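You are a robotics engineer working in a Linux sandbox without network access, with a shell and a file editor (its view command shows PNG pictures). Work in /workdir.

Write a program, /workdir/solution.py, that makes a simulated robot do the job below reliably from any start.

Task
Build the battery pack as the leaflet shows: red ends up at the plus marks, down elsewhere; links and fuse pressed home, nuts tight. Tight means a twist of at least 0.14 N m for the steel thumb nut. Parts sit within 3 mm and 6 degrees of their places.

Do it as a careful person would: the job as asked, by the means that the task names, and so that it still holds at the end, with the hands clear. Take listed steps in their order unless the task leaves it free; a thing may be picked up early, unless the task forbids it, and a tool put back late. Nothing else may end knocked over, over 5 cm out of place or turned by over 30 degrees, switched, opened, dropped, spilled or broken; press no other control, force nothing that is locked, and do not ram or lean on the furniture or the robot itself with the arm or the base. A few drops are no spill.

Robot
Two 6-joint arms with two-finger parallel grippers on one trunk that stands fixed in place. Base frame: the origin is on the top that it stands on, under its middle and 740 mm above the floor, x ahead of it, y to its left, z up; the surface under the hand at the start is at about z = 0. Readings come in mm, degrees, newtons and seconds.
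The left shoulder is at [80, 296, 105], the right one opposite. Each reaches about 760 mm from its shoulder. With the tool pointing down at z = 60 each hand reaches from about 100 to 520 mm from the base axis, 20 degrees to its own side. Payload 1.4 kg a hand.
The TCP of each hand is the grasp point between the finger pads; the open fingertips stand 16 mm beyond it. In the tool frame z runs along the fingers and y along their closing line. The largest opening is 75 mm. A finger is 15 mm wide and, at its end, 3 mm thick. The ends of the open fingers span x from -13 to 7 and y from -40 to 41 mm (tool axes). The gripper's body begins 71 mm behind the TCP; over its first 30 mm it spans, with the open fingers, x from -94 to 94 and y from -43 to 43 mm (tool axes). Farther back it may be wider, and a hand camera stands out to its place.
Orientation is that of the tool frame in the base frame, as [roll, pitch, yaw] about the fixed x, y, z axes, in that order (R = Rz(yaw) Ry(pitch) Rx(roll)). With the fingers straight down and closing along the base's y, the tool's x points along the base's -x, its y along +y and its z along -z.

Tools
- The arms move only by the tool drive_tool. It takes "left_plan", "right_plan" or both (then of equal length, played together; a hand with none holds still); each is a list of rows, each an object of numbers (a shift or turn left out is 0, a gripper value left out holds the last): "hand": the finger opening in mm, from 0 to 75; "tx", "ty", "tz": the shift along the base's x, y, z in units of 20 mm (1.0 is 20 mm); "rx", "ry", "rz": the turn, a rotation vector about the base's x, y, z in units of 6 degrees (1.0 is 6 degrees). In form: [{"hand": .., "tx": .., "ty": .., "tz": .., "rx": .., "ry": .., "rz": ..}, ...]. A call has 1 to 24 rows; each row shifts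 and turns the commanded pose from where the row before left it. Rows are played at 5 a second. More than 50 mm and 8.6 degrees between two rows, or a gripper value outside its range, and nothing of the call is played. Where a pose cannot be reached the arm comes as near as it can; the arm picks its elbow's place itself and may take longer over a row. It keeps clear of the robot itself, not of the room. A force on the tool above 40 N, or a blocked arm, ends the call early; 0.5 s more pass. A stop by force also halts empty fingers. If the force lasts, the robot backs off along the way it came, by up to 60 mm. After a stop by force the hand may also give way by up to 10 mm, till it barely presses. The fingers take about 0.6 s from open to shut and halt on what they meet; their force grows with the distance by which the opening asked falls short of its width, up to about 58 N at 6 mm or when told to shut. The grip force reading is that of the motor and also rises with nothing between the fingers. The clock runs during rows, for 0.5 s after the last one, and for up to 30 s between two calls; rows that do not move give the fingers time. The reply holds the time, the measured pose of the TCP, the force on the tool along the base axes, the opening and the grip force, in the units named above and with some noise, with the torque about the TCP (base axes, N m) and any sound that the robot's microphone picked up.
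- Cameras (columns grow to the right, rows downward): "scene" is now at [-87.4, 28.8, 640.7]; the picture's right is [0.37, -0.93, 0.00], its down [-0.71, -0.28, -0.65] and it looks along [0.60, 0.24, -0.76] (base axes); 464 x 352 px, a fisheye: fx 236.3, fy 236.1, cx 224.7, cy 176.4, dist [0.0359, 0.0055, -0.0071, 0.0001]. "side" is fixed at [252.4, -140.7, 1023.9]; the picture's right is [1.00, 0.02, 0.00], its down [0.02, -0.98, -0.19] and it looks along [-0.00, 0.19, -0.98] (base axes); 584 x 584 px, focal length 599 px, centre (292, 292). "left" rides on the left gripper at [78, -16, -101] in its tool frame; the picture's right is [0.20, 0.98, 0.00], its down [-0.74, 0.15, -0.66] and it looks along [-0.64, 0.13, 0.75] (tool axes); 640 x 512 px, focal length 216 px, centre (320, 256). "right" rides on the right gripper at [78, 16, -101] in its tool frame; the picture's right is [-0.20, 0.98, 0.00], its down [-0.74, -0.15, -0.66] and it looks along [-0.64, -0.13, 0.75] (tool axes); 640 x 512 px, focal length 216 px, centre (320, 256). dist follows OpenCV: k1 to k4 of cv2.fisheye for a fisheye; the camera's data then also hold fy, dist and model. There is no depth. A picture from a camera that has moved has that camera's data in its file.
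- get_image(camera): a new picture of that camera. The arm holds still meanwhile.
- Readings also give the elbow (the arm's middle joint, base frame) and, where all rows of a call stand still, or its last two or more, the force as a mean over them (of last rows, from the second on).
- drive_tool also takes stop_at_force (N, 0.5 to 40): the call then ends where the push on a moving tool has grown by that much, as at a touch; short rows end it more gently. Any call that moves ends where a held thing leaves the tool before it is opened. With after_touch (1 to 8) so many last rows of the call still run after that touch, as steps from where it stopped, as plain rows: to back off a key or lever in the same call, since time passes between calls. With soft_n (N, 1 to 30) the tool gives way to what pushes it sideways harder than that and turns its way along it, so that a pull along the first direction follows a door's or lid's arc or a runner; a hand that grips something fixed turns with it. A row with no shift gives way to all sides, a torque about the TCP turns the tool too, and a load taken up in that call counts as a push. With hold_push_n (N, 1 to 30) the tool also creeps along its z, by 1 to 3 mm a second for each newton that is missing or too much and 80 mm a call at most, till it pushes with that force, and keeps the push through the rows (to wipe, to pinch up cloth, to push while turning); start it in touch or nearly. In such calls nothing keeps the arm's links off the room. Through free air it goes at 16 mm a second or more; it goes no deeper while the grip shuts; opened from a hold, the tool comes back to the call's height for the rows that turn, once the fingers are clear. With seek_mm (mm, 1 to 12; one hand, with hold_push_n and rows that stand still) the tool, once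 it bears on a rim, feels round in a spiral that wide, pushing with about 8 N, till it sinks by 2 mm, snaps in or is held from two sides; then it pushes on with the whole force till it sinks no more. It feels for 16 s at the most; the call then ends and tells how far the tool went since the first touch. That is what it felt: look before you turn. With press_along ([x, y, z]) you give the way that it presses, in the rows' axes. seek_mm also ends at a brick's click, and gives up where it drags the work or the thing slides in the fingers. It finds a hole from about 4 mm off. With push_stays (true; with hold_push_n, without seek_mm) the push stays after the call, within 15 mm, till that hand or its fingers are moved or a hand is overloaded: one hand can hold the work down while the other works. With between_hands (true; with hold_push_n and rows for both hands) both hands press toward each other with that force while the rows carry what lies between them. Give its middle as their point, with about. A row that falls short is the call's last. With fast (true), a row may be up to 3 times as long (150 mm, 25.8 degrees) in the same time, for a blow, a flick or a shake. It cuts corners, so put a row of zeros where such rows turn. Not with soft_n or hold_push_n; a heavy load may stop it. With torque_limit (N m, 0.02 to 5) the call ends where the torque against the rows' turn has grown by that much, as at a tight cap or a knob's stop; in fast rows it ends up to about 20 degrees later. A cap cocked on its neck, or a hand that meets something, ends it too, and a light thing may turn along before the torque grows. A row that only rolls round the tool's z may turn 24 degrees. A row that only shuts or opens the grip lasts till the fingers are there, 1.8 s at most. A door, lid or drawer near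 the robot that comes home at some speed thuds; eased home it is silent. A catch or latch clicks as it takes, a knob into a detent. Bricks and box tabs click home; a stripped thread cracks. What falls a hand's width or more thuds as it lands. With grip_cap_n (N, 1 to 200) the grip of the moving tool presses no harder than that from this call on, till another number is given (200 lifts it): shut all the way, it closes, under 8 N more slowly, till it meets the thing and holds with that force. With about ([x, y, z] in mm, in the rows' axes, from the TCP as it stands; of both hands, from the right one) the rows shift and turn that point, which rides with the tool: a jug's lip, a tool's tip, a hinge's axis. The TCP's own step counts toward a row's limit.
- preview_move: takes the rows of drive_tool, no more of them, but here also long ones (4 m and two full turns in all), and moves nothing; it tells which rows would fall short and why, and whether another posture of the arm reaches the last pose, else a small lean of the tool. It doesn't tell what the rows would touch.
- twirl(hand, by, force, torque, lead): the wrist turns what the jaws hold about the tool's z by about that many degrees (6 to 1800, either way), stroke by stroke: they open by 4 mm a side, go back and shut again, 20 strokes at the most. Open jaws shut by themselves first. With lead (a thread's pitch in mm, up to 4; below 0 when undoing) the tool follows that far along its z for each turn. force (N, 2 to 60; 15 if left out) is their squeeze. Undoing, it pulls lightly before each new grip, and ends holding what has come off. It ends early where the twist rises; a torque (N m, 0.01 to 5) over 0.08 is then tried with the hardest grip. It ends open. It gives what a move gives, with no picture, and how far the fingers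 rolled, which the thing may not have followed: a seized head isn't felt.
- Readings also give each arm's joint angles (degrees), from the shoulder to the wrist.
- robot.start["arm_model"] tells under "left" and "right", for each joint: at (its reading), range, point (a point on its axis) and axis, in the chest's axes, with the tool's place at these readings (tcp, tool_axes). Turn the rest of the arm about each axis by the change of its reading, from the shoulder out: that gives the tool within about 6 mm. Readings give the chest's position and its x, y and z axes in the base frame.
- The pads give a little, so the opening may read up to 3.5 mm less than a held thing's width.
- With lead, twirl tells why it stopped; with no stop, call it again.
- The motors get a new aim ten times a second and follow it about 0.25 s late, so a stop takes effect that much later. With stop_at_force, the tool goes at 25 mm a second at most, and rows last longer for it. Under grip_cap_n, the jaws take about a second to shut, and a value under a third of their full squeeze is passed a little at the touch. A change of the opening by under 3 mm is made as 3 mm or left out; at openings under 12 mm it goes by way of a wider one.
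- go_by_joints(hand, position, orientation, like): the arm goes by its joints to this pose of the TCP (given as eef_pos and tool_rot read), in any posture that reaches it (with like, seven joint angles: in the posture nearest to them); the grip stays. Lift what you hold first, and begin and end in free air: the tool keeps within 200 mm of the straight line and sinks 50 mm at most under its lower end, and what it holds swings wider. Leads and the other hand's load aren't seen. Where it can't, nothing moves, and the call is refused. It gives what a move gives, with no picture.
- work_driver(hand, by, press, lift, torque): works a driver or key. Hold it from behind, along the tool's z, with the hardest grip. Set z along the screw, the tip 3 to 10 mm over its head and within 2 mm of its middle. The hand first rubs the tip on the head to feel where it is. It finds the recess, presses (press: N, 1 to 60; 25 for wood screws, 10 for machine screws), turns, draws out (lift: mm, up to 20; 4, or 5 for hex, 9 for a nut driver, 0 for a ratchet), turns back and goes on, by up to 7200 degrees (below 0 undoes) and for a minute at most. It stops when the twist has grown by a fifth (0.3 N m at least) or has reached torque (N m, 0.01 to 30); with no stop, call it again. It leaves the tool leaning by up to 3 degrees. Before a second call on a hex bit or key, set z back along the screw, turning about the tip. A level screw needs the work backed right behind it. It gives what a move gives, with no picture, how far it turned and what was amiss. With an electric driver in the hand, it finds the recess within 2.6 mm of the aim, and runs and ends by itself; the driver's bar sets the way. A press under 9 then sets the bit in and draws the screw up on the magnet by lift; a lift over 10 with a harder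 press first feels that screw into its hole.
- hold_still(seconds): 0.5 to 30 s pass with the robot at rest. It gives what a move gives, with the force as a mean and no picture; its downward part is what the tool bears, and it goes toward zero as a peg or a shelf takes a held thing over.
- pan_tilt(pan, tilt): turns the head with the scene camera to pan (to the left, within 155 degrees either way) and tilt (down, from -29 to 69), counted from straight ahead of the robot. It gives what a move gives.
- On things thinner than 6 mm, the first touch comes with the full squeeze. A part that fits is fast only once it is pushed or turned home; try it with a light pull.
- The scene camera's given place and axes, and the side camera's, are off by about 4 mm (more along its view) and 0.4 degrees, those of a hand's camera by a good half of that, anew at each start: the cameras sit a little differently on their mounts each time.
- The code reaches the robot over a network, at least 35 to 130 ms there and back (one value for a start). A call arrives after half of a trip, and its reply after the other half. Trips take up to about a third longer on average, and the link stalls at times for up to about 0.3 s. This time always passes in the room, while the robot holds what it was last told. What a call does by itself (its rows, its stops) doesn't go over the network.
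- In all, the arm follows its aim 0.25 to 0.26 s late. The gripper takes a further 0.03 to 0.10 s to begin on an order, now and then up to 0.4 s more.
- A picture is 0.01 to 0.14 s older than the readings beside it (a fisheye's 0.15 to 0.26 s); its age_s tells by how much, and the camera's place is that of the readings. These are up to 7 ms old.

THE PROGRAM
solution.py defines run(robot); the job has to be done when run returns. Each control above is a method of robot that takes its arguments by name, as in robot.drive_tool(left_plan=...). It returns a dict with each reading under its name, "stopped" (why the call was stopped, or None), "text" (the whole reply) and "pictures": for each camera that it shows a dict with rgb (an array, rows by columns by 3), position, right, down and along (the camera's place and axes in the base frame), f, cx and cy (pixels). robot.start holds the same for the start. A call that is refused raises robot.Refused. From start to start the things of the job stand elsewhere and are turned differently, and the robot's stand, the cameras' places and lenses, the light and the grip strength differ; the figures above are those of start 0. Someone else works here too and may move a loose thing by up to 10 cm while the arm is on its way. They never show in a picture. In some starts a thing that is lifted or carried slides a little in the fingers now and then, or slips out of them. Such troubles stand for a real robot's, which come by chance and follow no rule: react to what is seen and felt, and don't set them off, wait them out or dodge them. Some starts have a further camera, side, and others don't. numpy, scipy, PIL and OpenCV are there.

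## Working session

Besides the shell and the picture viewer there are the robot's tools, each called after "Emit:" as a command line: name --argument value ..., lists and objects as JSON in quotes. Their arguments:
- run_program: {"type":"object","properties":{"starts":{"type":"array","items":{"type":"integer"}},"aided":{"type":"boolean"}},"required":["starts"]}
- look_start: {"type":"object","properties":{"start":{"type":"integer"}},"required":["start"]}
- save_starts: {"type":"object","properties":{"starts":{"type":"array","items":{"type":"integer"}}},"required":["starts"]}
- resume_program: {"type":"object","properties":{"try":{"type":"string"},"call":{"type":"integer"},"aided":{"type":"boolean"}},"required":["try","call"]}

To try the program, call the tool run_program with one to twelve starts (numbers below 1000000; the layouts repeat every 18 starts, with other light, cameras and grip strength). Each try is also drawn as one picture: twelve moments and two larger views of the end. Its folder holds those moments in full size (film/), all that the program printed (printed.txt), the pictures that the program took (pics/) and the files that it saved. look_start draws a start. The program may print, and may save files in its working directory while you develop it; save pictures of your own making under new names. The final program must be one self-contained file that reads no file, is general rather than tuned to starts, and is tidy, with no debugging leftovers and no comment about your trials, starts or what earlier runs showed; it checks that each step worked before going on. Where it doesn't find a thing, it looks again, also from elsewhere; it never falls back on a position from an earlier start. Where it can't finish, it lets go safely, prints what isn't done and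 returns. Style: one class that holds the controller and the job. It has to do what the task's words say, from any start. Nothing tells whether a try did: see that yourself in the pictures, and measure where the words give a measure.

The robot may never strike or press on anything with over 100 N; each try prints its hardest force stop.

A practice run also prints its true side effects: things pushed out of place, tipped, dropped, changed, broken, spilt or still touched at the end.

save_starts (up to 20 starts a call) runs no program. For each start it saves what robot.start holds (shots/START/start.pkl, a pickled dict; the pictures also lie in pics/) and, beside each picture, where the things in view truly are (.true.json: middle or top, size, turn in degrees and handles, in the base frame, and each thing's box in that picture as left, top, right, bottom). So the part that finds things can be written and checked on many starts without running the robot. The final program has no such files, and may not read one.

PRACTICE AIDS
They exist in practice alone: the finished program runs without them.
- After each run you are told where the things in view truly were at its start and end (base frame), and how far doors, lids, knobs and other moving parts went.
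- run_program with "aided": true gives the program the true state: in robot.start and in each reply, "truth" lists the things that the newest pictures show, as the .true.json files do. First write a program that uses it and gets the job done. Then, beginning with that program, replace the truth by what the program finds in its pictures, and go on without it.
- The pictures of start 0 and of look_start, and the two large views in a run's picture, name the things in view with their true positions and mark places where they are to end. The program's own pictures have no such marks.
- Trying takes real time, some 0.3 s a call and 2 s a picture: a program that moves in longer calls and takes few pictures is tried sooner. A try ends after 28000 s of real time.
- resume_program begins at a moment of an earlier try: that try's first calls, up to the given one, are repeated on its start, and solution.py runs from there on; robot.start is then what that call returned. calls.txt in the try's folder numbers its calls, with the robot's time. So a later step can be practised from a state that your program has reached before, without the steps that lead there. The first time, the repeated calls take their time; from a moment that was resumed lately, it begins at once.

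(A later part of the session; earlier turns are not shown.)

```bash
cd /workdir && cat src/e4_handle.py
```

```text
    # ------------------------------------------------------------ keeping track of parts

    def fit_to(self, part, frame, near, far, views):
        """Fits a part to views that were taken with both hands where they are now."""
        for view in views:
            view.own = [self.hand_bodies(hand)[0] for hand in HANDS]
        return refit(part.kind, frame, near, far, views, self.landmarks() + self.scenery() + self.resting(part), self.random)

    def sight(self, part, view):
        """Fits a part anew to a fresh view of an empty hand; returns how it moved, or None if it is not there."""
        frame, level = part.frame, (0.25, 0.25) if part.flat else (0.8, 2)
        near, far = (doubt(slack / 2, slack / 3) if part.hand else level_doubt(frame, slack, *level, 2 * slack) for slack in (1.5, 5))
        found = self.fit_to(part, frame, near, far, [view])
        if found.good:
            part.frame = found.frame
        elif found.count >= 30 and not part.hand:
            return None
        return part.frame @ inverse(frame)

    def follow_load(self, hand, views, slack):
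        """Fits the part in a hand to views, and notes if it has slid between the pads by much more than the slack."""
        part, tool = self.arms[hand].part, self.tool(hand)
        near, far = (carry_cover(doubt(slide, 0.2, slide, 0.3, 2 * slide, 0.3), pose(-PAD_MIDDLE) @ part.in_hand)
                     for slide in (slack, 3.5))
        found = self.fit_to(part, tool @ part.in_hand, near, far, views)
        if found.good:
            part.in_hand, part.slid = inverse(tool) @ found.frame, len(views) == 1 and (part.slid or found.far)

    def check_hold(self, hand):
        """Raises a setback if the hand has lost its part."""
        arm = self.arms[hand]
        part = arm.part
        if not holds(arm.width, part.grip):
            part.frame, part.hand, arm.part = self.tool(hand) @ part.in_hand, None, None
            raise Lost(part, "the %s is not in the %s hand" % (part.kind, hand))

    def look_with_load(self, hand, slack=0.2):
        self.check_hold(hand)
        self.follow_load(hand, [self.look(hand)], slack)

    def inspect(self, hand):
        """Looks at the part in a hand with the other hand too, which tells how it sits along the first one's view."""
        part, views = self.arms[hand].part, [self.look(hand)]
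        frame = self.tool(hand) @ part.in_hand
        point = apply(frame, lower_end(part.form, frame))
        with contextlib.suppress(Setback):
            views += filter(None, [self.look_at(OTHER[hand], point, 160, [unit(views[0].frame[:3, 3] - point)])])
        self.follow_load(hand, [view for view in views if view.sure or view.hand == hand], 1.5)
        part.slid = False
        self.park(OTHER[hand])

    def close_views(self, point, count):
        views = []
        for hand in sorted(HANDS, key=lambda hand: abs(apply(self.world, point)[1] - ARM_FOOT[hand][1])):
            with contextlib.suppress(Setback):
                self.park(OTHER[hand])
                while len(views) < count:
                    view = self.look_at(hand, point, 150, [unit(view.frame[:3, 3] - point) for view in views])
                    if view is None:
                        break
                    views.append(view)
            if len(views) == count:
                break
        return views

    def missing(self):
        return [kind for kind in NEEDED if sum(part.kind == kind for part in self.parts) < NEEDED[kind]]

    def find_again(self, part):
        """Forgets where a part was and looks for it there, then about there, then everywhere."""
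        point = apply(part.frame, middle_of(part.form))
        point[2] = min(point[2], 40 if distance_to(self.base, point[None] * (1, 1, 0))[0] > 15 else 100)
        views = self.close_views(point, 3)
        self.parts, count = [other for other in self.parts if other is not part], len(self.parts)
        for more in (0, 8, 20):
            views += self.survey(more, point if more < 20 else None) if more else []
            self.detect(views, [part.kind])
            if len(self.parts) >= count:
                return

    # ------------------------------------------------------------ taking and leaving parts

    def set_width(self, hand, width):
        self.drive(hand, [{"hand": float(min(width, OPEN))}])

    def withdraw(self, hand, distance, way=UP):
        """Moves the tool straight away, as much of this distance as the arm reaches."""
        for share in (1, 0.6, 0.3):
            with contextlib.suppress(Setback):
                return self.slide(hand, moved(self.tool(hand), share * distance * way), 14)

    def close_in(self, hand, part, grip, planned, way):
        """Comes at a part from this side, aiming by the hand's camera, and shuts; returns its pose in the tool."""
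        tool = planned
        self.travel(hand, self.posture(hand, moved(tool, HOVER * way)), min(OPEN, grip.width + PICK_GAP))
        try:
            for distance in (14, 0, 0):
                change = self.sight(part, self.look(hand))
                if change is None:
                    raise Lost(part, "the %s is not where it was" % part.kind)
                tool = change @ tool
                if np.any(np.greater(apart(tool, planned), (7, 12))):
                    raise Setback("the %s lies a little elsewhere" % part.kind)
                if distance:
                    self.settle(hand, moved(tool, HOVER * way), 2.0, 5.0 if way is UP else 2.0)
                if self.settle(hand, moved(tool, distance * way), *((1.2, 3.0 if way is UP else 1.2) if distance else (0.7, 0.7))):
                    raise Setback("the way to the %s is blocked" % part.kind)
            self.set_width(hand, 0)
            if not holds(self.arms[hand].width, grip):
                self.set_width(hand, grip.width + PICK_GAP)
                raise Lost(part, "the %s hand missed the %s" % (hand, part.kind))
        except Setback:
            self.withdraw(hand, HOVER - np.dot(self.tool(hand)[:3, 3] - tool[:3, 3], way), way)
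            raise
        return untwist(twist(inverse(self.tool(hand)) @ tool) * IN_PADS) @ inverse(grip.tool)

    def pick(self, move):
        hand, part = move.hand, move.part
        self.park(OTHER[hand])
        part.in_hand = self.close_in(hand, part, move.grip, move.tool, UP)
        self.arms[hand].part, part.hand, part.grip, part.slid = part, hand, move.grip, not part.flat
        self.look_with_load(hand, 0.7)
        self.withdraw(hand, HOVER)
        self.look_with_load(hand, 0.5)

    def hand_over(self, move):
        """Holds a part out in the air for the other hand, which takes it from another side."""
        giver, taker, part = move.hand, OTHER[move.hand], move.part
        self.travel(giver, self.posture(giver, move.tool))
        self.look_with_load(giver)
        part.frame, part.regrips = self.tool(giver) @ part.in_hand, part.regrips + 1
        tool = part.frame @ move.taking
        part.in_hand = self.close_in(taker, part, move.grip, tool, -tool[:3, 2])
        self.set_width(giver, part.grip.width + PICK_GAP)
        self.arms[giver].part, self.arms[taker].part, part.hand, part.grip = None, part, taker, move.grip
        self.withdraw(giver, HOVER, -self.tool(giver)[:3, 2])
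        self.park(giver)
        self.look_with_load(taker, 0.7)

    def let_go(self, hand, gap):
        arm = self.arms[hand]
        part = arm.part
        part.frame, part.hand, arm.part = self.tool(hand) @ part.in_hand, None, None
        self.set_width(hand, part.grip.width + gap)
        self.withdraw(hand, HOVER)

    def tool_over(self, hand, frame, height):
        """The pose of the tool that holds its part this high over a pose."""
        return moved(frame @ inverse(self.arms[hand].part.in_hand), height * UP)

    def load_miss(self, hand, frame):
        """How far the lowest end of the part in a hand is from where it is at this pose."""
        part = self.arms[hand].part
        end = lower_end(part.form, frame)
        return apply(self.tool(hand) @ part.in_hand, end) - apply(frame, end)

    def line_up(self, hand, frame, height, across):
        """Brings the part in a hand this high over a pose, till a picture shows it this near across."""
        part = self.arms[hand].part
        for _ in range(4):
            end = apply(part.in_hand, lower_end(part.form, frame))
            self.settle(hand, self.tool_over(hand, frame, height), across, 1.0, end)
            self.look_with_load(hand)
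            miss = self.load_miss(hand, frame)
            if np.hypot(*miss[:2]) < 1.3 * across and abs(miss[2] - height) < 1.6:
                return

    def bring_over(self, hand, frame, height):
        self.park(OTHER[hand])
        self.travel(hand, self.posture(hand, self.tool_over(hand, frame, height)))
        self.look_with_load(hand)
        if self.arms[hand].part.slid:
            self.inspect(hand)

    def put_down(self, move):
        """Leaves the part in a hand on the table, to be gripped anew."""
        hand, part = move.hand, move.part
        frame = move.tool @ part.in_hand
        self.bring_over(hand, frame, HOVER)
        self.line_up(hand, frame, 5, 2.0)
        self.slide(hand, self.tool_over(hand, frame, -1.0), 3)
        self.let_go(hand, PICK_GAP)
        part.frame, part.flat, part.regrips = frame if move.rest is None else move.rest, True, part.regrips + 1
        if move.rest is None or self.sight(part, self.look(hand)) is None:
            raise Lost(part, "the %s did not stay as it was put" % part.kind)

    # ------------------------------------------------------------ fitting parts into the pack

    def push(self, hand, frame, force, rows=8, **options):
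        """Pushes the part in a hand straight down with this force and eases off; returns its height over its place."""
        tool = self.tool(hand)
        ends = chain(hand, self.postures(hand, np.array([tool, moved(tool, -5 * UP)])))[0][:, :3, 3]
        self.drive(hand, [{}] * rows, hold_push_n=force, press_along=unit(ends[1] - ends[0]).tolist(), **options)
        self.drive(hand, [{}] * 3, soft_n=1)
        self.look_with_load(hand)
        return self.load_miss(hand, frame)[2]

    def sink(self, hand, frame, height):
        """Lowers the part in a hand toward this height over its place; returns the height that it has then."""
        self.slide(hand, self.tool_over(hand, frame, height), 3)
        self.look_with_load(hand)
        return self.load_miss(hand, frame)[2]

    def enter(self, hand, frame, fitting):
        """Gets the part in a hand past the rim of its place; returns whether it did."""
        kind, inside = self.arms[hand].part.kind, fitting.entry - fitting.bite
        self.line_up(hand, frame, fitting.entry + 2.5, 0.4)
        height = self.sink(hand, frame, fitting.entry - 4.5)
        if height > inside and kind in LATCHED:
            height = self.push(hand, frame, fitting.pushes[0])
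        if height > inside and not self.snaps:
            height = self.push(hand, frame, fitting.pushes[0], 2, seek_mm=2.5)
            height -= 0.6 * (np.hypot(*self.load_miss(hand, frame)[:2]) < 1.2)
        return height <= inside or self.snaps > 0

    def press_home(self, hand, frame, fitting):
        """Takes the part in a hand from inside its rim down to its place; returns whether it got there."""
        latched, height = self.arms[hand].part.kind in LATCHED, self.load_miss(hand, frame)[2]
        while height > 6 and not latched:
            aim = max(height - 11, 2)
            height = self.sink(hand, frame, aim)
            if height > aim + 3:
                break
        for force in fitting.pushes:
            if self.snaps:
                break
            height = self.push(hand, frame, force)
            if height < 1.5 and not latched:
                break
        return self.snaps > 0 or height < (2.5 if latched else 4.5)

    def fit_in(self, move):
        """Feels the part in a hand into its place, presses or turns it home and lets go."""
        hand, part, fitting = move.hand, move.part, FITS[move.part.kind]
        frame = move.tool @ part.in_hand
        for _ in range(3):
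            self.bring_over(hand, frame, fitting.rise)
            self.snaps = 0
            if self.enter(hand, frame, fitting) and (part.kind == "nut" or self.press_home(hand, frame, fitting)):
                break
            self.withdraw(hand, fitting.rise - self.load_miss(hand, frame)[2])
            part.slid = True
        else:
            raise Setback("the %s does not go into its place" % part.kind)
        move.goal.done = part.kind != "nut" or self.tighten(hand, frame)
        self.let_go(hand, RELEASE_GAP)
        part.frame, part.place, move.goal.part = frame, move.goal, part
        self.standing(part, self.look(hand))

    def standing(self, part, view):
        """How high over its place a view shows a fitted part."""
        near, far = level_doubt(part.frame, 0.4, 1, 1, 1), level_doubt(part.frame, 0.5, 5, 3, 2)
        return self.fit_to(part, part.frame, near, far, [view]).frame[2, 3] - part.frame[2, 3]

    def roll_range(self, hand, frame, tool):
        """The rolls about a stud, from the most to the least, that the tool can make from this pose on a nut."""
        part, rolls = self.arms[hand].part, 7.5 * np.arange(-32, 33)
        tools = frame @ [spin(z=roll) for roll in rolls] @ inverse(frame) @ tool
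        good = joint_room(self.postures(hand, moved(tools, 5 * UP))) > 1.5
        centres, radii = self.balls(hand, self.postures(hand, tools), part.grip.width + PICK_GAP)
        good &= clearance(centres, radii + 6 * (radii > 12), self.obstacles(part)) > 0.5
        ends = np.r_[-1, np.flatnonzero(~good & (rolls != 0)), len(rolls)]
        return rolls[ends[ends < 32].max() + 1:ends[ends > 32].min()][::-1]

    def roll(self, hand, frame, tool, rolls, pace=16, **options):
        """Turns the tool about a stud through these rolls; returns why it was stopped, if it was."""
        path = [self.aimed(hand, frame @ spin(z=roll) @ inverse(frame) @ tool) for roll in rolls]
        return self.follow(hand, path, pace, **options) if path else None

    def tighten(self, hand, frame):
        """Runs the nut in a hand down its stud, stroke by stroke; returns whether it is tight.

        Where a stroke ends on the torque, a slow one with a fresh grip and more torque has to end so too.
        """
        part, height, snug, stops = self.arms[hand].part, self.load_miss(hand, frame)[2], False, 0
        grip, tool = frame @ part.grip.usual, moved(self.tool(hand), -0.7 * UP)
        rolls = self.roll_range(hand, frame, grip)

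        def rolled():
            return rolls.mean() + angles(self.tool(hand)[:3, :3] @ (turn(rolls.mean() * UP) @ grip[:3, :3]).T)[2]

        stroke = rolls[rolls < 0]
        for _ in range(50):
            start = rolled()
            stopped = self.roll(hand, frame, tool, stroke, 4 if snug else 16, torque_limit=TIGHT if snug else SNUG)
            height -= (start - rolled()) * PITCH / 360
            twisted = "torque" in (stopped or "")
            stops += twisted
            if twisted and height > 3:
                start, twisted = rolled(), False
                self.roll(hand, frame, tool, rolls[rolls > start][::-1])
                height += (rolled() - start) * PITCH / 360
            if twisted and snug or stops > 4 or height < -4:
                return twisted
            self.set_width(hand, part.grip.width + PICK_GAP)
            tool, snug = moved(grip, max(0, height) * UP), twisted
            self.roll(hand, frame, tool, rolls[rolls > rolled()][::-1])
            self.look(hand)
            with contextlib.suppress(Setback):
                self.settle(hand, frame @ spin(z=rolls[0]) @ inverse(frame) @ tool, 0.8, 0.8)
            self.set_width(hand, 0)
            stroke = rolls[1:7 if snug else None]
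        return False
```

```bash
cd /workdir && cat src/e2_look.py; cat devjob.py; cat tails/all.py; cat mix.json
```

```text
    # ------------------------------------------------------------ taking pictures

    def find_fixture(self):
        """Finds the fixture with the head's camera; this sets the world frame."""
        for pan, tilt in ((0, 60), (-20, 55), (20, 55), (0, 45)):
            self.note(self.robot.pan_tilt(pan=pan, tilt=tilt))
            picture = self.robot.get_image(camera="scene")["pictures"]["scene"]
            found = fixture_in(make_view(picture, camera_frame(picture)), self.landmarks())
            if found.score > 0.35:
                self.world = found.frame
                return
        raise Setback("the fixture is not in sight")

    def hand_bodies(self, hand):
        """A gripper and what it holds, as bodies in the world."""
        tool, part = self.tool(hand), self.arms[hand].part
        held = [] if part is None else [(part.form, tool @ part.in_hand)]
        return [(gripper_shape(round(self.arms[hand].width)), tool)] + held

    def look(self, hand):
        """Takes a picture and works out from the fixture in it where the hand truly is."""
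        arm = self.arms[hand]
        reply = self.robot.get_image(camera=hand)
        picture, self.snaps = reply["pictures"][hand], self.snaps + ("heard: snap" in reply["text"])
        arm.read = camera_frame(picture) @ inverse(arm.given_mount)
        arm.q, arm.nudge = joints_for(hand, arm.read), None
        view = make_view(picture, np.eye(4))
        view.hand, view.gain = hand, np.median(arm.gains[-9:], axis=0) if arm.gains else np.full(3, 0.85)
        slopes = flaw_slopes(hand, arm.q[None], arm.flaws)[1][0]
        cover = slopes @ arm.flaw_cover @ slopes.T + doubt(0.8, 0.15)
        others = self.scenery() + self.resting() + self.hand_bodies(OTHER[hand])
        found = register(view, self.tool(hand), arm.mount, self.hand_bodies(hand), self.landmarks(), others, cover)
        view.cover, view.sure = found.cover, found.sure
        if found.sure:
            arm.gains.append(view.gain)
            view.gain = steady_gain(view.gain, arm.gains)
            arm.sightings.append((arm.q, self.world @ found.frame, inverse(found.cover + doubt(0.35, 0.07))))
            arm.flaws, arm.flaw_cover = fit_flaws(hand, arm.sightings[-150:], arm.flaws)
            arm.nudge = arm.q, twist(inverse(self.tool(hand)) @ found.frame)
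        view.tool, view.width = self.tool(hand), arm.width
        view.frame, view.own = view.tool @ arm.mount, self.hand_bodies(hand)
        return view

    def viewpoint(self, hand, point, distance, unlike=(), width=OPEN):
        """A posture from which the camera sees the point, unlike the given directions; or None."""
        arm, cameras, ways = self.arms[hand], [], []
        aim = pose(rotation=axes(arm.mount[:3, :3].T @ (-0.3, 0, 1), (1, 0, 0)))
        for heading, lean, roll in itertools.product(range(0, 360, 30), (12, 30, 48, 66), range(0, 360, 30)):
            way = turn((0, 0, heading)) @ turn((0, lean, 0)) @ UP
            cameras.append(pose(point + distance * way, axes(-way, (1, 0, 0))) @ spin(z=roll))
            ways.append(way)
        q, ways = self.postures(hand, np.array(cameras) @ inverse(arm.mount @ aim)), np.array(ways)
        cost = np.linalg.norm(q - arm.q, axis=1) / 60 + np.abs(q[:, 5]) / 60 + np.abs(q[:, 4] - 90) / 50 - 2 * ways[:, 2]
        for other in unlike:
            cost += 4 * np.exp(-np.sum((ways - other) ** 2, axis=1) / 0.45 ** 2)
        usable = (joint_room(q, width) > 4) & (trace(self.hand_bodies(OTHER[hand])[:1], point, ways)[2] < 0)
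        order = [k for k in np.argsort(cost) if usable[k]]
        bodies = self.obstacles()
        for first in range(0, len(order), 20):
            some = order[first:first + 20]
            hidden = trace(bodies[:len(bodies) - (not self.surveyed)], point, ways[some])[0]
            good = (self.gaps(hand, q[some], width, bodies) > 15) & ((hidden > distance) | (hidden < 12))
            if good.any():
                return q[some[good.argmax()]]
        return None

    def look_at(self, hand, point, distance, unlike=()):
        """Goes to see a point, from farther off if need be; returns the view or None."""
        width = None if self.arms[hand].part or self.arms[hand].width > OPEN - 3 else OPEN
        for extra in (0, 50, 110, 190):
            goal = self.viewpoint(hand, np.array(point, float), distance + extra, unlike, width or self.arms[hand].width)
            if goal is not None:
                self.travel(hand, goal, width)
                return self.look(hand)
        return None

    def outlooks(self, hand, spots):
        """Free postures of a hand over the table, and how well its camera sees each spot from them."""
        arm, other, count = self.arms[hand], self.arms[OTHER[hand]], 2500
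        places = self.random.uniform((-290, -440, 105), (200, 440, 190), (count, 3))
        leans = self.random.normal(size=(count, 3)) * (17, 17, 0)
        tools = np.array([pose(at, turn(lean) @ turn((0, 180, 0)) @ turn((0, 0, self.random.uniform(-180, 180))))
                          for at, lean in zip(places, leans)])
        q, bodies = self.postures(hand, tools), self.obstacles()
        good = np.flatnonzero(joint_room(q, OPEN) > 4)[:300]
        good = good[self.gaps(hand, q[good], OPEN, bodies) > 15]
        balls, radii = self.balls(hand, q[good], OPEN)
        theirs, their_radii = self.balls(OTHER[hand], other.q[None], other.width)
        qualities, screens = [], self.scenery()[1:] + self.resting()
        for tool, own in zip(tools[good], balls):
            camera = tool @ arm.mount
            ranges, rays = np.linalg.norm(spots - camera[:3, 3], axis=1), unit(spots - camera[:3, 3])
            local = rays @ camera[:3, :3]
            quality = np.clip((380 - ranges) / 170, 0, 1) * np.clip(-2.2 * rays[:, 2] - 0.7, 0, 1)
            quality *= (np.abs(local[:, :2]) < local[:, 2:] * (1.25, 1.0)).all(1)
            some = np.flatnonzero(quality)
            centres, sizes = np.vstack([own, theirs[0]]) - camera[:3, 3], np.r_[radii, their_radii] + 3
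            along = rays[some] @ centres.T
            hidden = (along > sizes) & (along < ranges[some, None]) & ((centres ** 2).sum(1) - along ** 2 < sizes ** 2)
            quality[some] *= ~hidden.any(1) & (trace(screens, camera[:3, 3], rays[some])[0] > ranges[some] - 15)
            qualities.append(quality)
        return q[good], np.reshape(qualities, (len(good), len(spots)))

    def survey(self, count, about=None):
        """So many pictures that together show the workplace best, or the part of it about a point."""
        spots = grid((300, 21), (480, 33), 0) + (0, 0, 15)
        spots = spots[[self.free_place(spot + (0, 0, 110)) for spot in spots]]
        if about is None:
            interest = 1 / (1 + (distance_to(FIXTURE[0], spots) / 150) ** 4)
        else:
            interest = np.exp(-np.sum((spots - about)[:, :2] ** 2, axis=1) / 130 ** 2)
        for hand in HANDS:
            self.park(hand)
        offers = {hand: self.outlooks(hand, spots) for hand in HANDS}
        chosen, seen, views = {hand: [] for hand in HANDS}, np.zeros(len(spots)), []
        for _ in range(count):
            gains = {hand: np.r_[offers[hand][1] @ (interest * 0.45 ** seen), 0] for hand in HANDS}
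            hand = max(HANDS, key=lambda hand: gains[hand].max())
            if gains[hand].max() > 0:
                q, quality = (column[gains[hand].argmax()] for column in offers[hand])
                chosen[hand].append((q, quality @ (distance_to(self.base, spots) < 100)))
                seen += quality
                quality[:] = 0
        for hand, arm in self.arms.items():
            for width in itertools.islice(itertools.cycle((OPEN, 44, OPEN, 20)), len(chosen[hand])):
                costs = [np.linalg.norm(q - arm.q) - 20 * landmarks * (not arm.sightings) for q, landmarks in chosen[hand]]
                with contextlib.suppress(Setback):
                    self.travel(hand, chosen[hand].pop(int(np.argmin(costs)))[0], OPEN if self.surveyed else width)
                    views.append(self.look(hand))
            self.park(hand)
        return views

    def calibrate(self, hand, views):
        """Finds from the fingers in these views how the camera truly sits on the gripper."""
        arm = self.arms[hand]
        views = [view for view in views if view.hand == hand]
        mount = fit_mount(views, moved(arm.mount, arm.flaws[24:27]))
        change, arm.mount, arm.nudge = arm.mount @ inverse(mount), mount, None
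        arm.sightings = [(q, tool @ change, weight) for q, tool, weight in arm.sightings]
        arm.flaws, arm.flaw_cover = fit_flaws(hand, arm.sightings, arm.flaws)
        for view in views:
            view.own = [(form, frame @ change) for form, frame in view.own]
            view.gain = steady_gain(view.gain, arm.gains + [view.gain])

    def free_place(self, point):
        """Whether a loose part can be at this point: before the leaflet and inside nothing known."""
        local = apply(inverse(self.leaflet), point)
        behind = local[0] > 0 and abs(local[1]) < 215
        return not behind and clearance(point[None, None], np.zeros(1), self.obstacles())[0] > 0.8

    def detect(self, views, kinds):
        """Adds the parts that are missing from the model and that these views show."""
        for kind in kinds:
            missing = NEEDED[kind] - sum(part.kind == kind for part in self.parts)
            if missing > 0:
                bodies = self.landmarks()[:1] + self.landmarks()[2:] + [(form, np.eye(4)) for form in FITTINGS] + self.resting()
                others = self.landmarks() + self.scenery() + self.resting()
                for fit in search(kind, views, bodies, others, self.free_place, missing, self.random):
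                    self.parts.append(SimpleNamespace(kind=kind, form=SHAPES[kind], frame=fit.frame, flat=fit.flat,
                                                      score=fit.merit, hand=None, place=None, regrips=0, slid=False))
"""dev instrumentation: logging, checkpoints (ck/N.pkl), view metadata (looks.pkl)"""
from devlog import *
import copy,json
def instrument(G,b,tap):
    np_=np; B=G['PackBuilder']; twist,inverse,apart=G['twist'],G['inverse'],G['apart']
    os.makedirs('ck',exist_ok=True); looks=open('looks.pkl','ab')
    f1=lambda a: '['+' '.join('%.1f'%x for x in np.ravel(a))+']'
    tilt=lambda T: int(round(np.degrees(np.arccos(np.clip(-T[2,2],-1,1)))*np.sign(-T[2,0]+1e-3)))
    def wrap(name,fn):
        orig=getattr(B,name); setattr(B,name,lambda self,*a,**k: fn(orig,self,*a,**k))
    st=dict(depth=0)
    def advance(o,self,*a):
        state={k:v for k,v in vars(self).items() if k not in('robot','relays','reply')}
        pickle.dump(state,open('ck/%d.pkl'%tap.n,'wb')); print('== call',tap.n,'t=%.0f'%tap.t,a[0],len(a[1]),'cpu %.0f'%time.process_time())
        return o(self,*a)
    def plan(o,self,parts,goals,*a,**k):
        t=time.process_time(); m=o(self,parts,goals,*a,**k)
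        print(' plan %.1fs'%(time.process_time()-t),None if m is None else (m.hand,m.act.__name__,'tilt',tilt(m.tool),f1(m.tool[:3,3]),'cost %.1f'%m.cost,hasattr(m,'grip') and 'w%.0f'%m.grip.width+' awkward'*bool(m.grip.off.any()))); return m
    def look(o,self,hand):
        before=self.tool(hand); v=o(self,hand); v.pic=tap.npic
        m=copy.copy(v); m.image=None; m.n=tap.n; ids={id(f):k for k,f in G['SHAPES'].items()}
        m.own=[]; part=self.arms[hand].part; m.held=part and (part.kind,part.in_hand); m.parts=[(p.kind,p.frame) for p in self.parts if p.hand is None]; m.other=(self.tool(G['OTHER'][hand]),self.arms[G['OTHER'][hand]].width)
        pickle.dump(m,looks); looks.flush()
        if self.surveyed: print('  look',tap.npic,hand[0],'sure' if v.sure else 'UNSURE','%.2f/%d'%st['reg'],f1(twist(inverse(before)@v.tool)),'tcp',f1(v.tool[:3,3]))
        return v
    reg=G['register']
    def register(*a):
        f=reg(*a); st['reg']=(f.score,f.count); return f
    G['register']=register
    al=G['align']
    def align(*a):
        f=al(*a); st['al']=f; return f
    G['align']=align
    ov=G['overlap']
    def overlap(*a):
        f=ov(*a); st['ov']=f; return f
    G['overlap']=overlap
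    rf=G['refit']
    def refit(*a):
        f=rf(*a); st['al']=f; st['ov']=2*f.merit-f.score; return f
    G['refit']=refit
    NAMES=dict(cell='lithium',holder='holder',link='link',spacer='spacer',board='board',nut='nut',fuse='fuse')
    from util import origin
    org=np.array(origin(int(os.getcwd().split('start')[-1])%18))
    def err(part,frame):
        T=[t for t in (tap.last.get('truth') or []) if NAMES[part.kind] in t['name'] and 'centre' in t]
        if not T: return ''
        d=G['apply'](frame,G['middle_of'](part.form))-(np.array([t['centre'] for t in T])-org); k=np.linalg.norm(d,axis=1).argmin()
        return 'ERR '+f1(d[k]) if np.linalg.norm(d[k])<25 else ''
    tag=lambda f: 'e%.2f/%d o%.2f%s%s'%(f.score,f.count,st['ov'],' FAR'*bool(f.far),' BAD'*(not f.good))
    def standing(o,self,part,view):
        r=o(self,part,view); f=st['al']; print('   standing',part.kind,tag(f),f1(f.frame[:3,3]-part.frame[:3,3]),'%.1fdeg'%apart(part.frame,f.frame)[1],err(part,part.frame)); return r
    def sight(o,self,part,view,*a,**k):
        old=part.frame; r=o(self,part,view,*a,**k); f=st['al']
        print('   sight',part.kind,'OK' if r is not None else 'NO',tag(f),'moved',f1(f.frame[:3,3]-old[:3,3]),'%.1fdeg'%apart(old,f.frame)[1],err(part,part.frame)); return r
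    def follow_load(o,self,hand,views,*a,**k):
        part=self.arms[hand].part; old=part.in_hand; r=o(self,hand,views,*a,**k); f=st['al']; P=G['pose'](G['PAD_MIDDLE']); W=self.tool(hand)@part.in_hand
        print('   load'+'2'*(len(views)>1),tag(f),'slip',f1(twist(inverse(P)@part.in_hand@inverse(old)@P)),'w%.1f'%self.arms[hand].width,'at',f1(W[:3,3]),'z',f1(W[:2,2]*57.3),'yaw %.1f'%np.degrees(np.arctan2(W[1,0],W[0,0])),err(part,W)); return r
    def tighten(o,self,hand,frame):
        r=o(self,hand,frame); print('   tight',r)
        if str(int(os.getcwd().split('start')[-1])) in json.load(open('/workdir/mix.json')).get('ramp',[]):
            for k in range(14):
                self.note(tap.drive_tool(**{hand+'_plan':[{'rz':-.4},{},{}]})); print('   ramp',k,self.reply[hand+'_torque'],self.reply[hand+'_ft_force'],self.reply[hand+'_tool_rot'][2])
        return r
    def roll(o,self,hand,frame,tool,rolls,*a,**k):
        R=self.tool(hand); r=o(self,hand,frame,tool,rolls,*a,**k)
        if k: print('   roll',len(rolls) and (rolls[0],rolls[-1]),k,'by %.0f'%G['angles'](self.tool(hand)[:3,:3]@R[:3,:3].T)[2],self.reply[hand+'_torque'],r)
        return r
    def settle(o,self,hand,tool,*a,**k):
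        n=tap.n; e0=self.tool(hand)[:3,3]-tool[:3,3]; r=o(self,hand,tool,*a,**k)
        if tap.n>n: print('   settle',tap.n-n,f1(e0),'->',f1(self.tool(hand)[:3,3]-tool[:3,3]),'%.1fdeg'%apart(self.tool(hand),tool)[1])
        return r
    def drive(o,self,hand,rows,**k):
        t=tap.t; p=self.tool(hand)[:3,3]; r=o(self,hand,rows,**k)
        if k and 'torque_limit' not in k or (len(rows)<3 and 'hand' in rows[0]): print('   drive',tap.n,{a:b for a,b in k.items() if a!='press_along'},rows[0].get('hand'),'%.1fs'%(tap.t-t),'went',f1(self.tool(hand)[:3,3]-p),'F',f1(self.reply[hand+'_ft_force']),'w%.1f'%self.arms[hand].width,'g%.0f'%self.reply[hand+'_finger_force'])
        return r
    def detect(o,self,views,kinds):
        n=len(self.parts); t=time.process_time(); o(self,views,kinds)
        print(' detect %d views %.0fs'%(len(views),time.process_time()-t),' '.join('%s%s%.2f%s'%(p.kind[:2],f1(p.frame[:3,3].round()).replace('.0',''),p.score,'' if p.flat else 't') for p in self.parts[n:]))
    for n,f in list(locals().items()):
        if n in('advance','plan','look','sight','follow_load','settle','drive','detect','standing','tighten','roll'): wrap(n,f)
def job(G,robot,tweak=None):
    b=G['PackBuilder'].__new__(G['PackBuilder'])
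    if robot.start['time']>1:
        path=open('/workdir/resume.txt').read().strip(); vars(b).update(pickle.load(open(path,'rb'))); b.robot=robot; b.relays={}; b.note(robot.start)
        robot.n=int(os.path.basename(path)[:-4]); robot.t=robot.start['time']
        for p in b.parts: p.form=G['SHAPES'][p.kind]
        instrument(G,b,robot)
    else:
        b.__init__(robot); instrument(G,b,robot); b.prepare()
    if tweak: tweak(b)
    b.assemble()

import sys; sys.path.insert(0,'/workdir')
from devjob import *
@logged
def run(robot): job(globals(),robot)
{"*":[4,4,1,4,2,1,2,1],"ramp":["40"]}
```

```bash
cd /workdir && cat src/e3_plan.py; cat src/d_grips.py
```

```text
    # ------------------------------------------------------------ planning how to take and place a part

    def stances(self, kind, frames, ways, most_lean=62, most_skew=38):
        """Where either tool would be, within its reach, to hold a part at these poses in these ways."""
        tools = symmetries(kind)[:, None] @ np.array([way.approach for way in ways])
        rises = frames[:, 2, :3] @ tools[:, :, :3, 1:3]
        turned, way, place = np.nonzero((rises[..., 1] < -np.cos(np.radians(most_lean)))
                                        & (np.abs(rises[..., 0]) < np.sin(np.radians(most_skew))))
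        tools = frames[place] @ tools[turned, way]
        lean, skew = np.degrees(np.arccos(np.clip(-tools[:, 2, 2], -1, 1))), np.degrees(np.arcsin(tools[:, 2, 1]))
        cost = np.array([each.cost / 2 for each in ways])[way] + 0.6 * (lean / 45) ** 2 + (skew / 18) ** 2
        room = np.array([joint_room(joints_for(hand, self.world @ tools)) for hand in HANDS])
        gap = floor_gap(tools)
        hand, k = np.nonzero((room > 0) & (gap > 2))
        for barred in self.barred:
            cost += 1.5 * np.exp(-(((tools - barred)[:, :3] * (3, 3, 3, 0.05)) ** 2).sum((1, 2)))
        hold = hand * len(grips(kind)) + np.array([each.number for each in ways])[way[k]]
        return SimpleNamespace(place=place[k], hand=hand, way=way[k], tool=tools[k], hold=hold, leeway=np.zeros(len(k)),
                               cost=cost[k] + 4 / (room[hand, k] + 3) + 3 / gap[k])

    def tightness(self, stances, some, ways, gap, rise, part):
        """What it costs that the ways straight down to some stances are tight; infinite where they are blocked."""
        floors = [(TABLE, np.eye(4)), (FIXTURE[0], np.eye(4))]
        bodies = [body for body in self.obstacles(part) if body[0] is not TABLE and body[0] is not FIXTURE[0]]
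        costs, widths = np.full(len(some), np.inf), np.array([way.width for way in ways])[stances.way[some]]
        for side, width in set(zip(stances.hand[some], widths)):
            group = np.flatnonzero((stances.hand[some] == side) & (widths == width))
            hand, tools = HANDS[side], stances.tool[some[group]]
            q = np.array([self.postures(hand, moved(tools, height * UP)) for height in (0, rise / 4, rise / 2, rise)])
            room = joint_room(q, width + gap).min(0)
            least = np.where(room > 2, 6.0, room - 9)
            for level, opening in ((0, gap), (0, 0), (1, gap), (2, gap), (3, gap)):
                live = np.flatnonzero(least > 0.5)
                if len(live):
                    centres, radii = self.balls(hand, q[level, live], width + opening)
                    radii = radii + 3 * (radii > 12)
                    floor = clearance(centres, radii, floors if level == 0 else [], 1.0)
                    least[live] = np.min([least[live], clearance(centres, radii, bodies, 6.0), floor + 9 * (floor > 0.3)], axis=0)
            good, stances.leeway[some[group]] = least > 0.5, least
            line = apply(tools[good], np.linspace((14, 0, -4), self.arms[hand].mount[:3, 3], 14))
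            blind = clearance(line, np.full(14, 3.0), bodies, 1.0) < 0 if good.any() else 0
            costs[group[good]] = 1.5 / (least[good] + 0.5) + 3 / room[good] + 1.0 * blind
        return costs

    def open_stances(self, part, frames, ways, gap, rise, most_lean=62):
        found = self.stances(part.kind, frames, ways, most_lean)
        found.cost += self.tightness(found, np.arange(len(found.cost)), ways, gap, rise, part)
        return found

    def awkward_grips(self, part):
        """Grips for a part in a tight spot: the usual ones are jostled, and those with the most leeway live on."""
        ways = grips(part.kind)
        for scale in (1, 1, 0.5, 0.3):
            tries = ways + jostled(part.kind, ways, 400 if part.form.round.all() else 1500, scale, self.random)
            found = self.open_stances(part, squared_up(part.kind, part.frame)[None], tries, PICK_GAP, HOVER)
            ranked = [tries[k] for k in dict.fromkeys(found.way[np.argsort(np.minimum(found.cost, 50 - found.leeway))])]
            ways = [way for k, way in enumerate(ranked) if sum(each.number == way.number for each in ranked[:k]) < 5][:30] or ways
        return ways

    def fitting_stances(self, part, frames, ways):
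        """Open stances at goals. A hard push bends the wrist least at a small lean; a nut needs room to be turned."""
        fitting = FITS[part.kind]
        found = self.open_stances(part, frames, ways, RELEASE_GAP, fitting.rise, fitting.lean)
        found.cost += (fitting.pushes[0] / 21 * (found.tool[:, 2, 0] + 0.15) / 0.35) ** 2
        for side, hand in enumerate(HANDS * (part.kind == "nut")):
            own = found.hand == side
            room = joint_room(self.postures(hand, found.tool[own, None] @ [spin(z=roll) for roll in range(-120, 61, 30)]))
            found.cost[own] += (4 / (np.maximum(room, 0) + 2)).sum(1)
        return found

    def relay_stances(self, kind):
        if kind not in self.relays:
            self.relays[kind] = self.stances(kind, relay_poses(kind).frames, grips(kind), most_skew=7)
        return SimpleNamespace(**{**vars(self.relays[kind]), "cost": self.relays[kind].cost.copy()})

    def meeting(self, part, takers):
        """The move that best passes the part in a hand to the other, which takes one of these (cost, grip); or None."""
        giver, taker, count = part.hand, OTHER[part.hand], 6000
        giving, options = SimpleNamespace(tool=inverse(part.in_hand), width=part.grip.width), []
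        for cost, way in takers:
            takings = symmetries(part.kind) @ way.tool
            options += zip(cost + passing_costs(giving, takings, way.width), itertools.repeat(way), takings)
        options = sorted((option for option in options if np.isfinite(option[0])), key=lambda option: option[0])[:60]
        if not options:
            return None
        tools, bodies = np.tile(np.eye(4), (count, 1, 1)), self.obstacles()
        tools[:, :3, :3] = Rotation.from_quat(self.random.normal(size=(count, 4))).as_matrix()
        tools[:, :3, 3] = self.random.uniform((-170, -230, 110), (70, 230, 240), (count, 3))
        tools = tools[joint_room(self.postures(giver, tools)) > 8][:700]
        others = tools[:, None] @ part.in_hand @ [taking for _, _, taking in options]
        place, option = np.nonzero(joint_room(joints_for(taker, self.world @ others)) > 10)
        pairs, at = {giver: tools[place], taker: others[place, option]}, tools[place, :3, 3]
        cost = at[:, 2] / 150 + 30 / (distance_to(self.base, at * (1, 1, 0)) + 30) + np.array([each[0] for each in options])[option]
        for hand, poses in pairs.items():
            local = apply(inverse(poses @ self.arms[hand].mount), grid((110, 4), (250, 7), 0))
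            shown = (np.abs(local[..., :2]) < local[..., 2:] * (1.3, 1.0)).all(2).mean(1)
            cost += 2 * (1 - shown) ** 2 + 15 / np.maximum(joint_room(self.postures(hand, poses)), 1)
            cost[joint_room(self.postures(hand, poses @ shift(z=-HOVER)), OPEN) < 5] = np.inf
        for k in np.argsort(cost)[:min(150, np.isfinite(cost).sum())]:
            sets = [self.balls(hand, self.postures(hand, poses[k] @ [np.eye(4), shift(z=-HOVER)]), OPEN) for hand, poses in pairs.items()]
            apart_gaps = [ball_gaps(own[:, sizes > 12], sizes[sizes > 12], theirs[0, their_sizes > 12], their_sizes[their_sizes > 12])
                          for (own, sizes), (theirs, their_sizes) in (sets, sets[::-1])]
            if np.min(apart_gaps) > 10 and min(clearance(*balls, bodies).min() for balls in sets) > 15:
                total, way, taking = options[option[k]]
                return SimpleNamespace(act=self.hand_over, part=part, hand=giver, tool=pairs[giver][k], grip=way,
                                       taking=taking, cost=total)
        return None

    def plan(self, parts, goals):
        """The next move on the cheapest way of one of these parts to one of the goals, or None.

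        Where no one grip leads to a goal, a part is passed to the other hand at last, and before
        that put down and gripped anew, twice at most.
        """
        held, kind = parts[0] if parts[0].hand else None, parts[0].kind
        ways, frames = grips(kind), np.array([goal.frame for goal in goals])
        ends = self.fitting_stances(parts[0], frames, ways)
        direct = least_by(ends.hold, ends.cost, 2 * len(ways)).reshape(2, -1)
        last, takers = direct.copy(), {hand: [] for hand in HANDS}
        for side, hand in enumerate(HANDS * (kind in PASSED)):
            for number in np.argsort(direct[side])[:min(8, np.isfinite(direct[side]).sum())]:
                takers[hand].append((direct[side, number], ways[number]))
                last[1 - side] = np.minimum(last[1 - side], direct[side, number] + costs_to_pass(kind, number))
        if held is None:
            awkward = (self.plan_relays([part], self.awkward_grips(part), last.ravel()) for part in parts)
            return self.plan_relays(parts, ways, last.ravel()) or next(filter(None, awkward), None)
        own, moves = present_grip(held), []
        ends = self.fitting_stances(held, frames, own)
        for k in np.flatnonzero((ends.hand == HANDS.index(held.hand)) & np.isfinite(ends.cost)):
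            moves.append(SimpleNamespace(act=self.fit_in, part=held, hand=held.hand, tool=ends.tool[k],
                                         goal=goals[ends.place[k]], cost=ends.cost[k] - held.regrips))
        if min((move.cost for move in moves), default=np.inf) > direct.min() + PASSING_COST:
            moves += [self.meeting(held, takers[OTHER[held.hand]]), self.plan_relays(parts, own, last.ravel())]
        return min(filter(None, moves), key=lambda move: move.cost, default=None) or self.shedding(held)

    def shedding(self, part):
        """The move that leaves the part in a hand on a free spot of the mat just as it hangs there, or None."""
        frames, reach = [], np.linalg.norm(part.form.most - part.form.least) / 2
        spots = grid((60, 7), (300, 21), 0) - (210, 0, -4)
        spots = spots[clearance(spots[:, None], np.array([reach]), self.landmarks() + self.scenery()[1:] + self.resting()) > 0]
        for heading in (-60, 0, 60):
            frame = spin(z=heading) @ spin(y=175) @ part.in_hand
            frames += [moved(frame, spot * (1, 1, 0) - apply(frame, part.form.points)[:, 2].min() * UP) for spot in spots]
        found = self.open_stances(part, np.reshape(frames, (-1, 4, 4)), present_grip(part), PICK_GAP, HOVER)
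        found.cost[found.hand != HANDS.index(part.hand)] = np.inf
        if not np.isfinite(found.cost).any():
            return None
        tool = found.tool[found.cost.argmin()]
        return SimpleNamespace(act=self.put_down, part=part, hand=part.hand, tool=tool, rest=None, cost=np.inf)

    def plan_relays(self, parts, own, last):
        """The cheapest pick of one of these parts or, for a part in a hand, the cheapest place to put it down.

        last is what it costs to bring the part to its goal from each hold without putting it down.
        """
        held, kind = parts[0] if parts[0].hand else None, parts[0].kind
        spots, relays = relay_poses(kind), self.relay_stances(kind)
        tables, tested = [(relays, grips(kind))], np.zeros(len(spots.falls), bool)
        if held:
            starts = [self.stances(kind, spots.frames, own, most_skew=7)]
            starts[0].cost[starts[0].hand != HANDS.index(held.hand)] = np.inf
            tables.append((starts[0], own))
        else:
            starts = [self.open_stances(part, squared_up(kind, part.frame)[None], own, PICK_GAP, HOVER) for part in parts]
        tolls = RELAY_COST + (spots.falls != np.arange(len(tested)))
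        for _ in range(200):
            # onward[n] is the cost from each hold to a goal by n relays; leaving[n] that from each relay pose.
            onward, leaving = [last], []
            for _ in range(2):
                leaving.append(least_by(relays.place, relays.cost + onward[-1][relays.hold], len(tested))[spots.falls] + tolls)
                onward.append(least_by(relays.hold, relays.cost + leaving[-1][relays.place], len(last)))
            totals = [start.cost + (np.array(leaving)[:, start.place] if held else np.array(onward)[:, start.hold]) for start in starts]
            best = int(np.argmin([total.min(initial=np.inf) for total in totals]))
            if not np.isfinite(totals[best].min(initial=np.inf)):
                return None
            left, k = np.unravel_index(totals[best].argmin(), totals[best].shape)
            start, stops = starts[best], []
            hold = start.hold[k]
            for n in reversed(range(left + bool(held))):
                stop = start.place[k] if held and not stops else relays.place[
                    np.argmin(np.where(relays.hold == hold, relays.cost + leaving[n][relays.place], np.inf))]
                stops += [stop, spots.falls[stop]]
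                hold = relays.hold[np.argmin(np.where(relays.place == stops[-1], relays.cost + onward[n][relays.hold], np.inf))]
            if tested[stops].all():
                return SimpleNamespace(act=self.put_down if held else self.pick, part=parts[best], hand=HANDS[start.hand[k]],
                                       tool=start.tool[k], grip=own[start.way[k]], cost=totals[best].min(),
                                       rest=spots.frames[stops[1]] if held else None)
            self.test_relay(parts[best], next(stop for stop in stops if not tested[stop]), tables, tested)
        return None

    def test_relay(self, part, stop, tables, tested):
        """Adds to the stances at a relay pose what the things about it cost."""
        bodies = self.resting(part) + self.scenery()[1:]
        points = apply(relay_poses(part.kind).frames[stop], part.form.points[::5])
        free = clearance(points[None], np.zeros(len(points)), bodies)[0] > 14
        for stances, ways in tables:
            some = np.flatnonzero((stances.place == stop) & np.isfinite(stances.cost))
            stances.cost[some] += self.tightness(stances, some, ways, PICK_GAP, HOVER, part) - 0.4 if free else np.inf
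        tested[stop] = True


# ---------------------------------------------------------------- ways to hold parts and to put them down

# Each hold: the axis along which the fingers close, the middle and half size of the zone that they
# pinch, and how much it is disliked.
HOLDS = {"cell": [((0, 1, 0), (0, 0, z), (3, 9, 9.5), cost) for z, cost in ((10, 0), (32, 0.2), (53, 0))],
         "holder": [((1, 0, 0), (0, 0, 4), (30, 8, 4), 0)],
         "link": [((1, 0, 0), (0, 0, 5), (23.8, 6, 4.7), 0), ((0, 1, 0), (0, 0, 5), (6, 6.4, 4.7), 0)]
         + [((0, 0, side), (17, 0, 5), (6, 6, 5), 0.6) for side in (-1, 1)],
         "spacer": [((0, 1, 0), (0, 0, 9), (2.5, 5.5, 5), 0)],
         "board": [((1, 0, 0), (0, 0, 8), (12.6, 8, 5), 0), ((0, 1, 0), (0, 0, 8), (8, 14.6, 5), 1),
                   ((1, 0, 0), (0, FUSE_Y, 6), (4, 8, 3.6), 4), ((1, 0, 0), (6.1, 46.1, 6.3), (7.6, 4.5, 4), 5)],
         "nut": [((0, 1, 0), (0, 0, 9.5), (3, 9.5, 4.5), 0)],
         "fuse": [((1, 0, 0), (0, 0, 6), (9.3, 2.7, 5), 0), ((0, 1, 0), (0, 0, 7.5), (6, 2.7, 3.6), 0),
                  ((1, 0, 0), (0, 0, -1), (9.3, 2.7, 5), 0.5)]
         + [((0, 0, side), (0, 0, 2), (5, 2.2, 9.2), 1) for side in (-1, 1)]}
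GRIP_ANGLES = [angle for angle in range(0, 360, 5) if angle % 10 == 0 or 30 < angle % 90 < 60]
LOWEST_TIP = {"board": 4.0, "spacer": 3.5, "nut": 4.0, "link": 2.5, "fuse": 4.0}
# How a kind may be put down, and by how many degrees it may still lean when it is let go.
RELAY_RESTS = {"cell": [(SIDEWAYS, 0), (UPRIGHT, 0)], "link": [(SIDEWAYS, 20)], "fuse": [(SIDEWAYS, 0)],
               "nut": [(UPRIGHT, 20), (SIDEWAYS, 20)], "spacer": [(UPRIGHT, 20)]}
PASSED, LATCHED = ("cell", "link", "fuse"), ("link", "fuse")
PAD = np.array([(x, 0, z) for z in np.arange(-9.5, TIP) for x in np.arange(5.5, finger_back(z), -1)])
PAD_MIDDLE = np.array([0.0, 0.0, 6.0])
IN_PADS = np.array([1, 0, 1, 0, 1, 0])
MOST_OFF = np.array([(-7, -2, -6, -14, -5, -22), (9, 2, 1, 14, 5, 22)])
PICK_GAP, RELEASE_GAP, HOVER, RELAY_COST, PASSING_COST = 9.0, 6.0, 32.0, 3.5, 2.0


@functools.lru_cache(maxsize=None)
def symmetries(kind):
    turns = [spin(z=angle) for angle in range(0, 360, 15 if SHAPES[kind].round.all() else 180 + 180 * (kind == "board"))]
    return np.array(turns + [shift(z=14) @ UPSIDE_DOWN @ each for each in turns if kind == "spacer"])


def make_grip(kind, hold, usual, number, off=np.zeros(6)):
    """A grip that departs by a twist from a usual pose of the tool in the part's frame, or None if it is none.

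    The hand comes at the pose "approach"; its closing pads square the part up, which gives "tool".
    """
    closing, middle, half, cost = hold
    width, area = 2 * abs(np.dot(closing, half)), np.prod(2 * np.array(half)[np.abs(closing) < 1])
    pivot = pose(middle, usual[:3, :3])
    tool = pivot @ untwist(off * IN_PADS) @ inverse(pivot) @ usual
    approach = pivot @ untwist(off * (1 - IN_PADS)) @ inverse(pivot) @ tool
    share = (np.abs(apply(tool, PAD) - middle) <= half).all(1).sum() / area
    if share < (0.18 if off.any() else 0.3):
        return None
    for frame, gap in ((tool, RELEASE_GAP), (approach, PICK_GAP - 2)):
        jaws, sizes = gripper_balls("left", round(width + gap))
        if (distance_to(SHAPES[kind], apply(frame, jaws)) < sizes).any():
            return None
    return SimpleNamespace(tool=tool, approach=approach, width=width, cost=cost + 0.5 / share + np.hypot(off[3], off[5]) / 10,
                           hold=hold, usual=usual, number=number, off=off)


@functools.lru_cache(maxsize=None)
def grips(kind):
    """The usual ways to grip a kind, numbered."""
    form, found = SHAPES[kind], []
    balls, radii = gripper_balls("left", 0)
    tips = balls[:, 2] > -25
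    for hold, angle in itertools.product(HOLDS[kind], GRIP_ANGLES):
        closing, middle = hold[:2]
        across = np.abs(closing) < 1
        for side in (1, -1) if kind == "board" else (1,):
            way = turn(np.multiply(closing, angle)) @ (-UP if across[2] else np.eye(3)[1])
            rotation = axes(way, np.cross(np.multiply(closing, side), way))
            at = middle - rotation @ PAD_MIDDLE
            for down in np.vstack([np.eye(3)[across], -np.eye(3)[across]]):
                floor = -LOWEST_TIP.get(kind, 1.3) if down[2] < 0 else (form.points @ down).max() - 1.3
                if down @ way > 0.45:
                    at = at - down * max(0, ((at + balls[tips] @ rotation.T) @ down + radii[tips]).max() - floor)
            found += filter(None, [make_grip(kind, hold, pose(at, rotation), len(found))])
    return found


def jostled(kind, ways, count, scale, random):
    """Up to so many grips that sit a little otherwise than these."""
    ways = ways * (count // len(ways) + 1)
    steps = scale * (MOST_OFF[1] - MOST_OFF[0]) * random.uniform(-0.5, 0.5, (len(ways), 6))
    return list(filter(None, [make_grip(kind, way.hold, way.usual, way.number, np.clip(way.off + step, *MOST_OFF))
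                              for way, step in zip(ways, steps)]))


def present_grip(part):
    """The way in which a hand holds this part, as a list of one grip."""
    return [SimpleNamespace(approach=inverse(part.in_hand), width=part.grip.width, cost=0.0, number=0)]


def holds(width, grip):
    """Whether shut fingers that read this opening have a part between them in this grip."""
    return max(1.5, grip.width - 4.5) < width < grip.width + 2


def approach_gaps(tools, width, other_width):
    """Clearance of a gripper that comes to these poses along its fingers from a shut one at the origin."""
    gaps, other = np.full(len(tools), 6.0), [(gripper_shape(round(other_width)), np.eye(4))]
    for opening, back in ((PICK_GAP, 0), (0, 0), (PICK_GAP, 12), (PICK_GAP, 30)):
        centres, radii = gripper_balls("left", round(width + opening))
        live = gaps > 0
        gaps[live] = np.minimum(gaps[live], clearance(apply(tools[live], centres - back * UP), radii + 4 * (radii > 12), other, 6.0))
    return gaps


def passing_costs(giving, takings, taking_width):
    """What it costs to pass a part from one grip to tools at these poses in its frame; infinite where they collide."""
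    tools, gaps = inverse(giving.tool) @ takings, np.zeros(len(takings))
    facing = tools[:, 2, 2] < 0.5
    gaps[facing] = approach_gaps(tools[facing], taking_width, giving.width)
    gaps[gaps > 0] = np.minimum(gaps[gaps > 0], approach_gaps(inverse(tools[gaps > 0]), giving.width, taking_width))
    return np.where(gaps > 0.5, PASSING_COST + 3 / (np.abs(gaps) + 0.5), np.inf)


@functools.lru_cache(maxsize=None)
def costs_to_pass(kind, number):
    """What it costs at least, from each grip of a kind, to pass the part to the grip of this number."""
    taking, turns = grips(kind)[number], symmetries(kind)
    takings = turns[::len(turns) // 8 or 1] @ taking.tool
    return np.array([passing_costs(giving, takings, taking.width).min() for giving in grips(kind)])


def squared_up(kind, frame):
    """A round part's pose, rolled about its own axis so that its x axis is level."""
    if not SHAPES[kind].round.all():
        return frame
    return pose(frame[:3, 3], axes(frame[:3, 2], np.cross(UP, frame[:3, 2]) if abs(frame[2, 2]) < 0.99 else (1, 0, 0)))


def lower_end(form, frame):
    """The middle of the side of a shape that faces down at this pose, in the shape's frame."""
    return middle_of(form) - frame[2, :3] * (form.most - form.least) / 2


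@functools.lru_cache(maxsize=None)
def relay_poses(kind):
    """Poses in which a part may be put down in order to grip it anew.

    A part that is let go leaning falls into the pose that "falls" names.
    """
    form, plate, frames, falls = SHAPES[kind], FIXTURE[0], [], []
    fixed = [(other, np.eye(4)) for other in [base_shape(PLUS_LAYOUT)] + FIXTURE[1:] + FITTINGS]
    spots = grid((165, 12), (330, 23), 0) - (75, 0, 0)
    for rest, lean in RELAY_RESTS.get(kind, [(UPRIGHT, 0)]):
        for heading in range(0, 360, 20):
            flat, leaning = (spin(z=heading) @ spin(x=angle) @ rest @ pose(-middle_of(form)) for angle in (0, lean))
            flat, leaning = (moved(frame, (0, 0, -apply(frame, form.points)[:, 2].min())) for frame in (flat, leaning))
            if heading == 0 or not (form.round.all() and rest is UPRIGHT):
                points = spots[:, None] + apply(flat, form.points[::len(form.points) // 40])
                off = (np.abs(points - middle_of(plate)) - (plate.most - plate.least) / 2)[..., :2].max(2)
                lifts = np.where(off.max(1) < -10, PLATE_TOP, 0)[:, None] * UP
                free = clearance(points + lifts[:, None], np.zeros(points.shape[1]), fixed) > 12
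                places = (spots + lifts)[free & ((off.max(1) < -10) | (off.min(1) > 14))]
                indices = list(range(len(frames), len(frames) + len(places)))
                frames, falls = frames + [moved(flat, at) for at in places], falls + indices
            if lean:
                frames, falls = frames + [moved(leaning, at) for at in places], falls + indices
    return SimpleNamespace(frames=np.array(frames), falls=np.array(falls))


def floor_gap(tools):
    """How far the corners of the gripper's body and its camera stay above the plate and the mat."""
    gaps = []
    for *centre, radius in ((-90, -42, -57, 6.5), (-90, 42, -57, 6.5), (86, -27, -112, 23), (86, 27, -112, 23)):
        points = (tools @ [*centre, 1])[:, :3]
        gaps.append(np.minimum(points[:, 2], distance_to(FIXTURE[0], points)) - radius)
    return np.min(gaps, axis=0)
```

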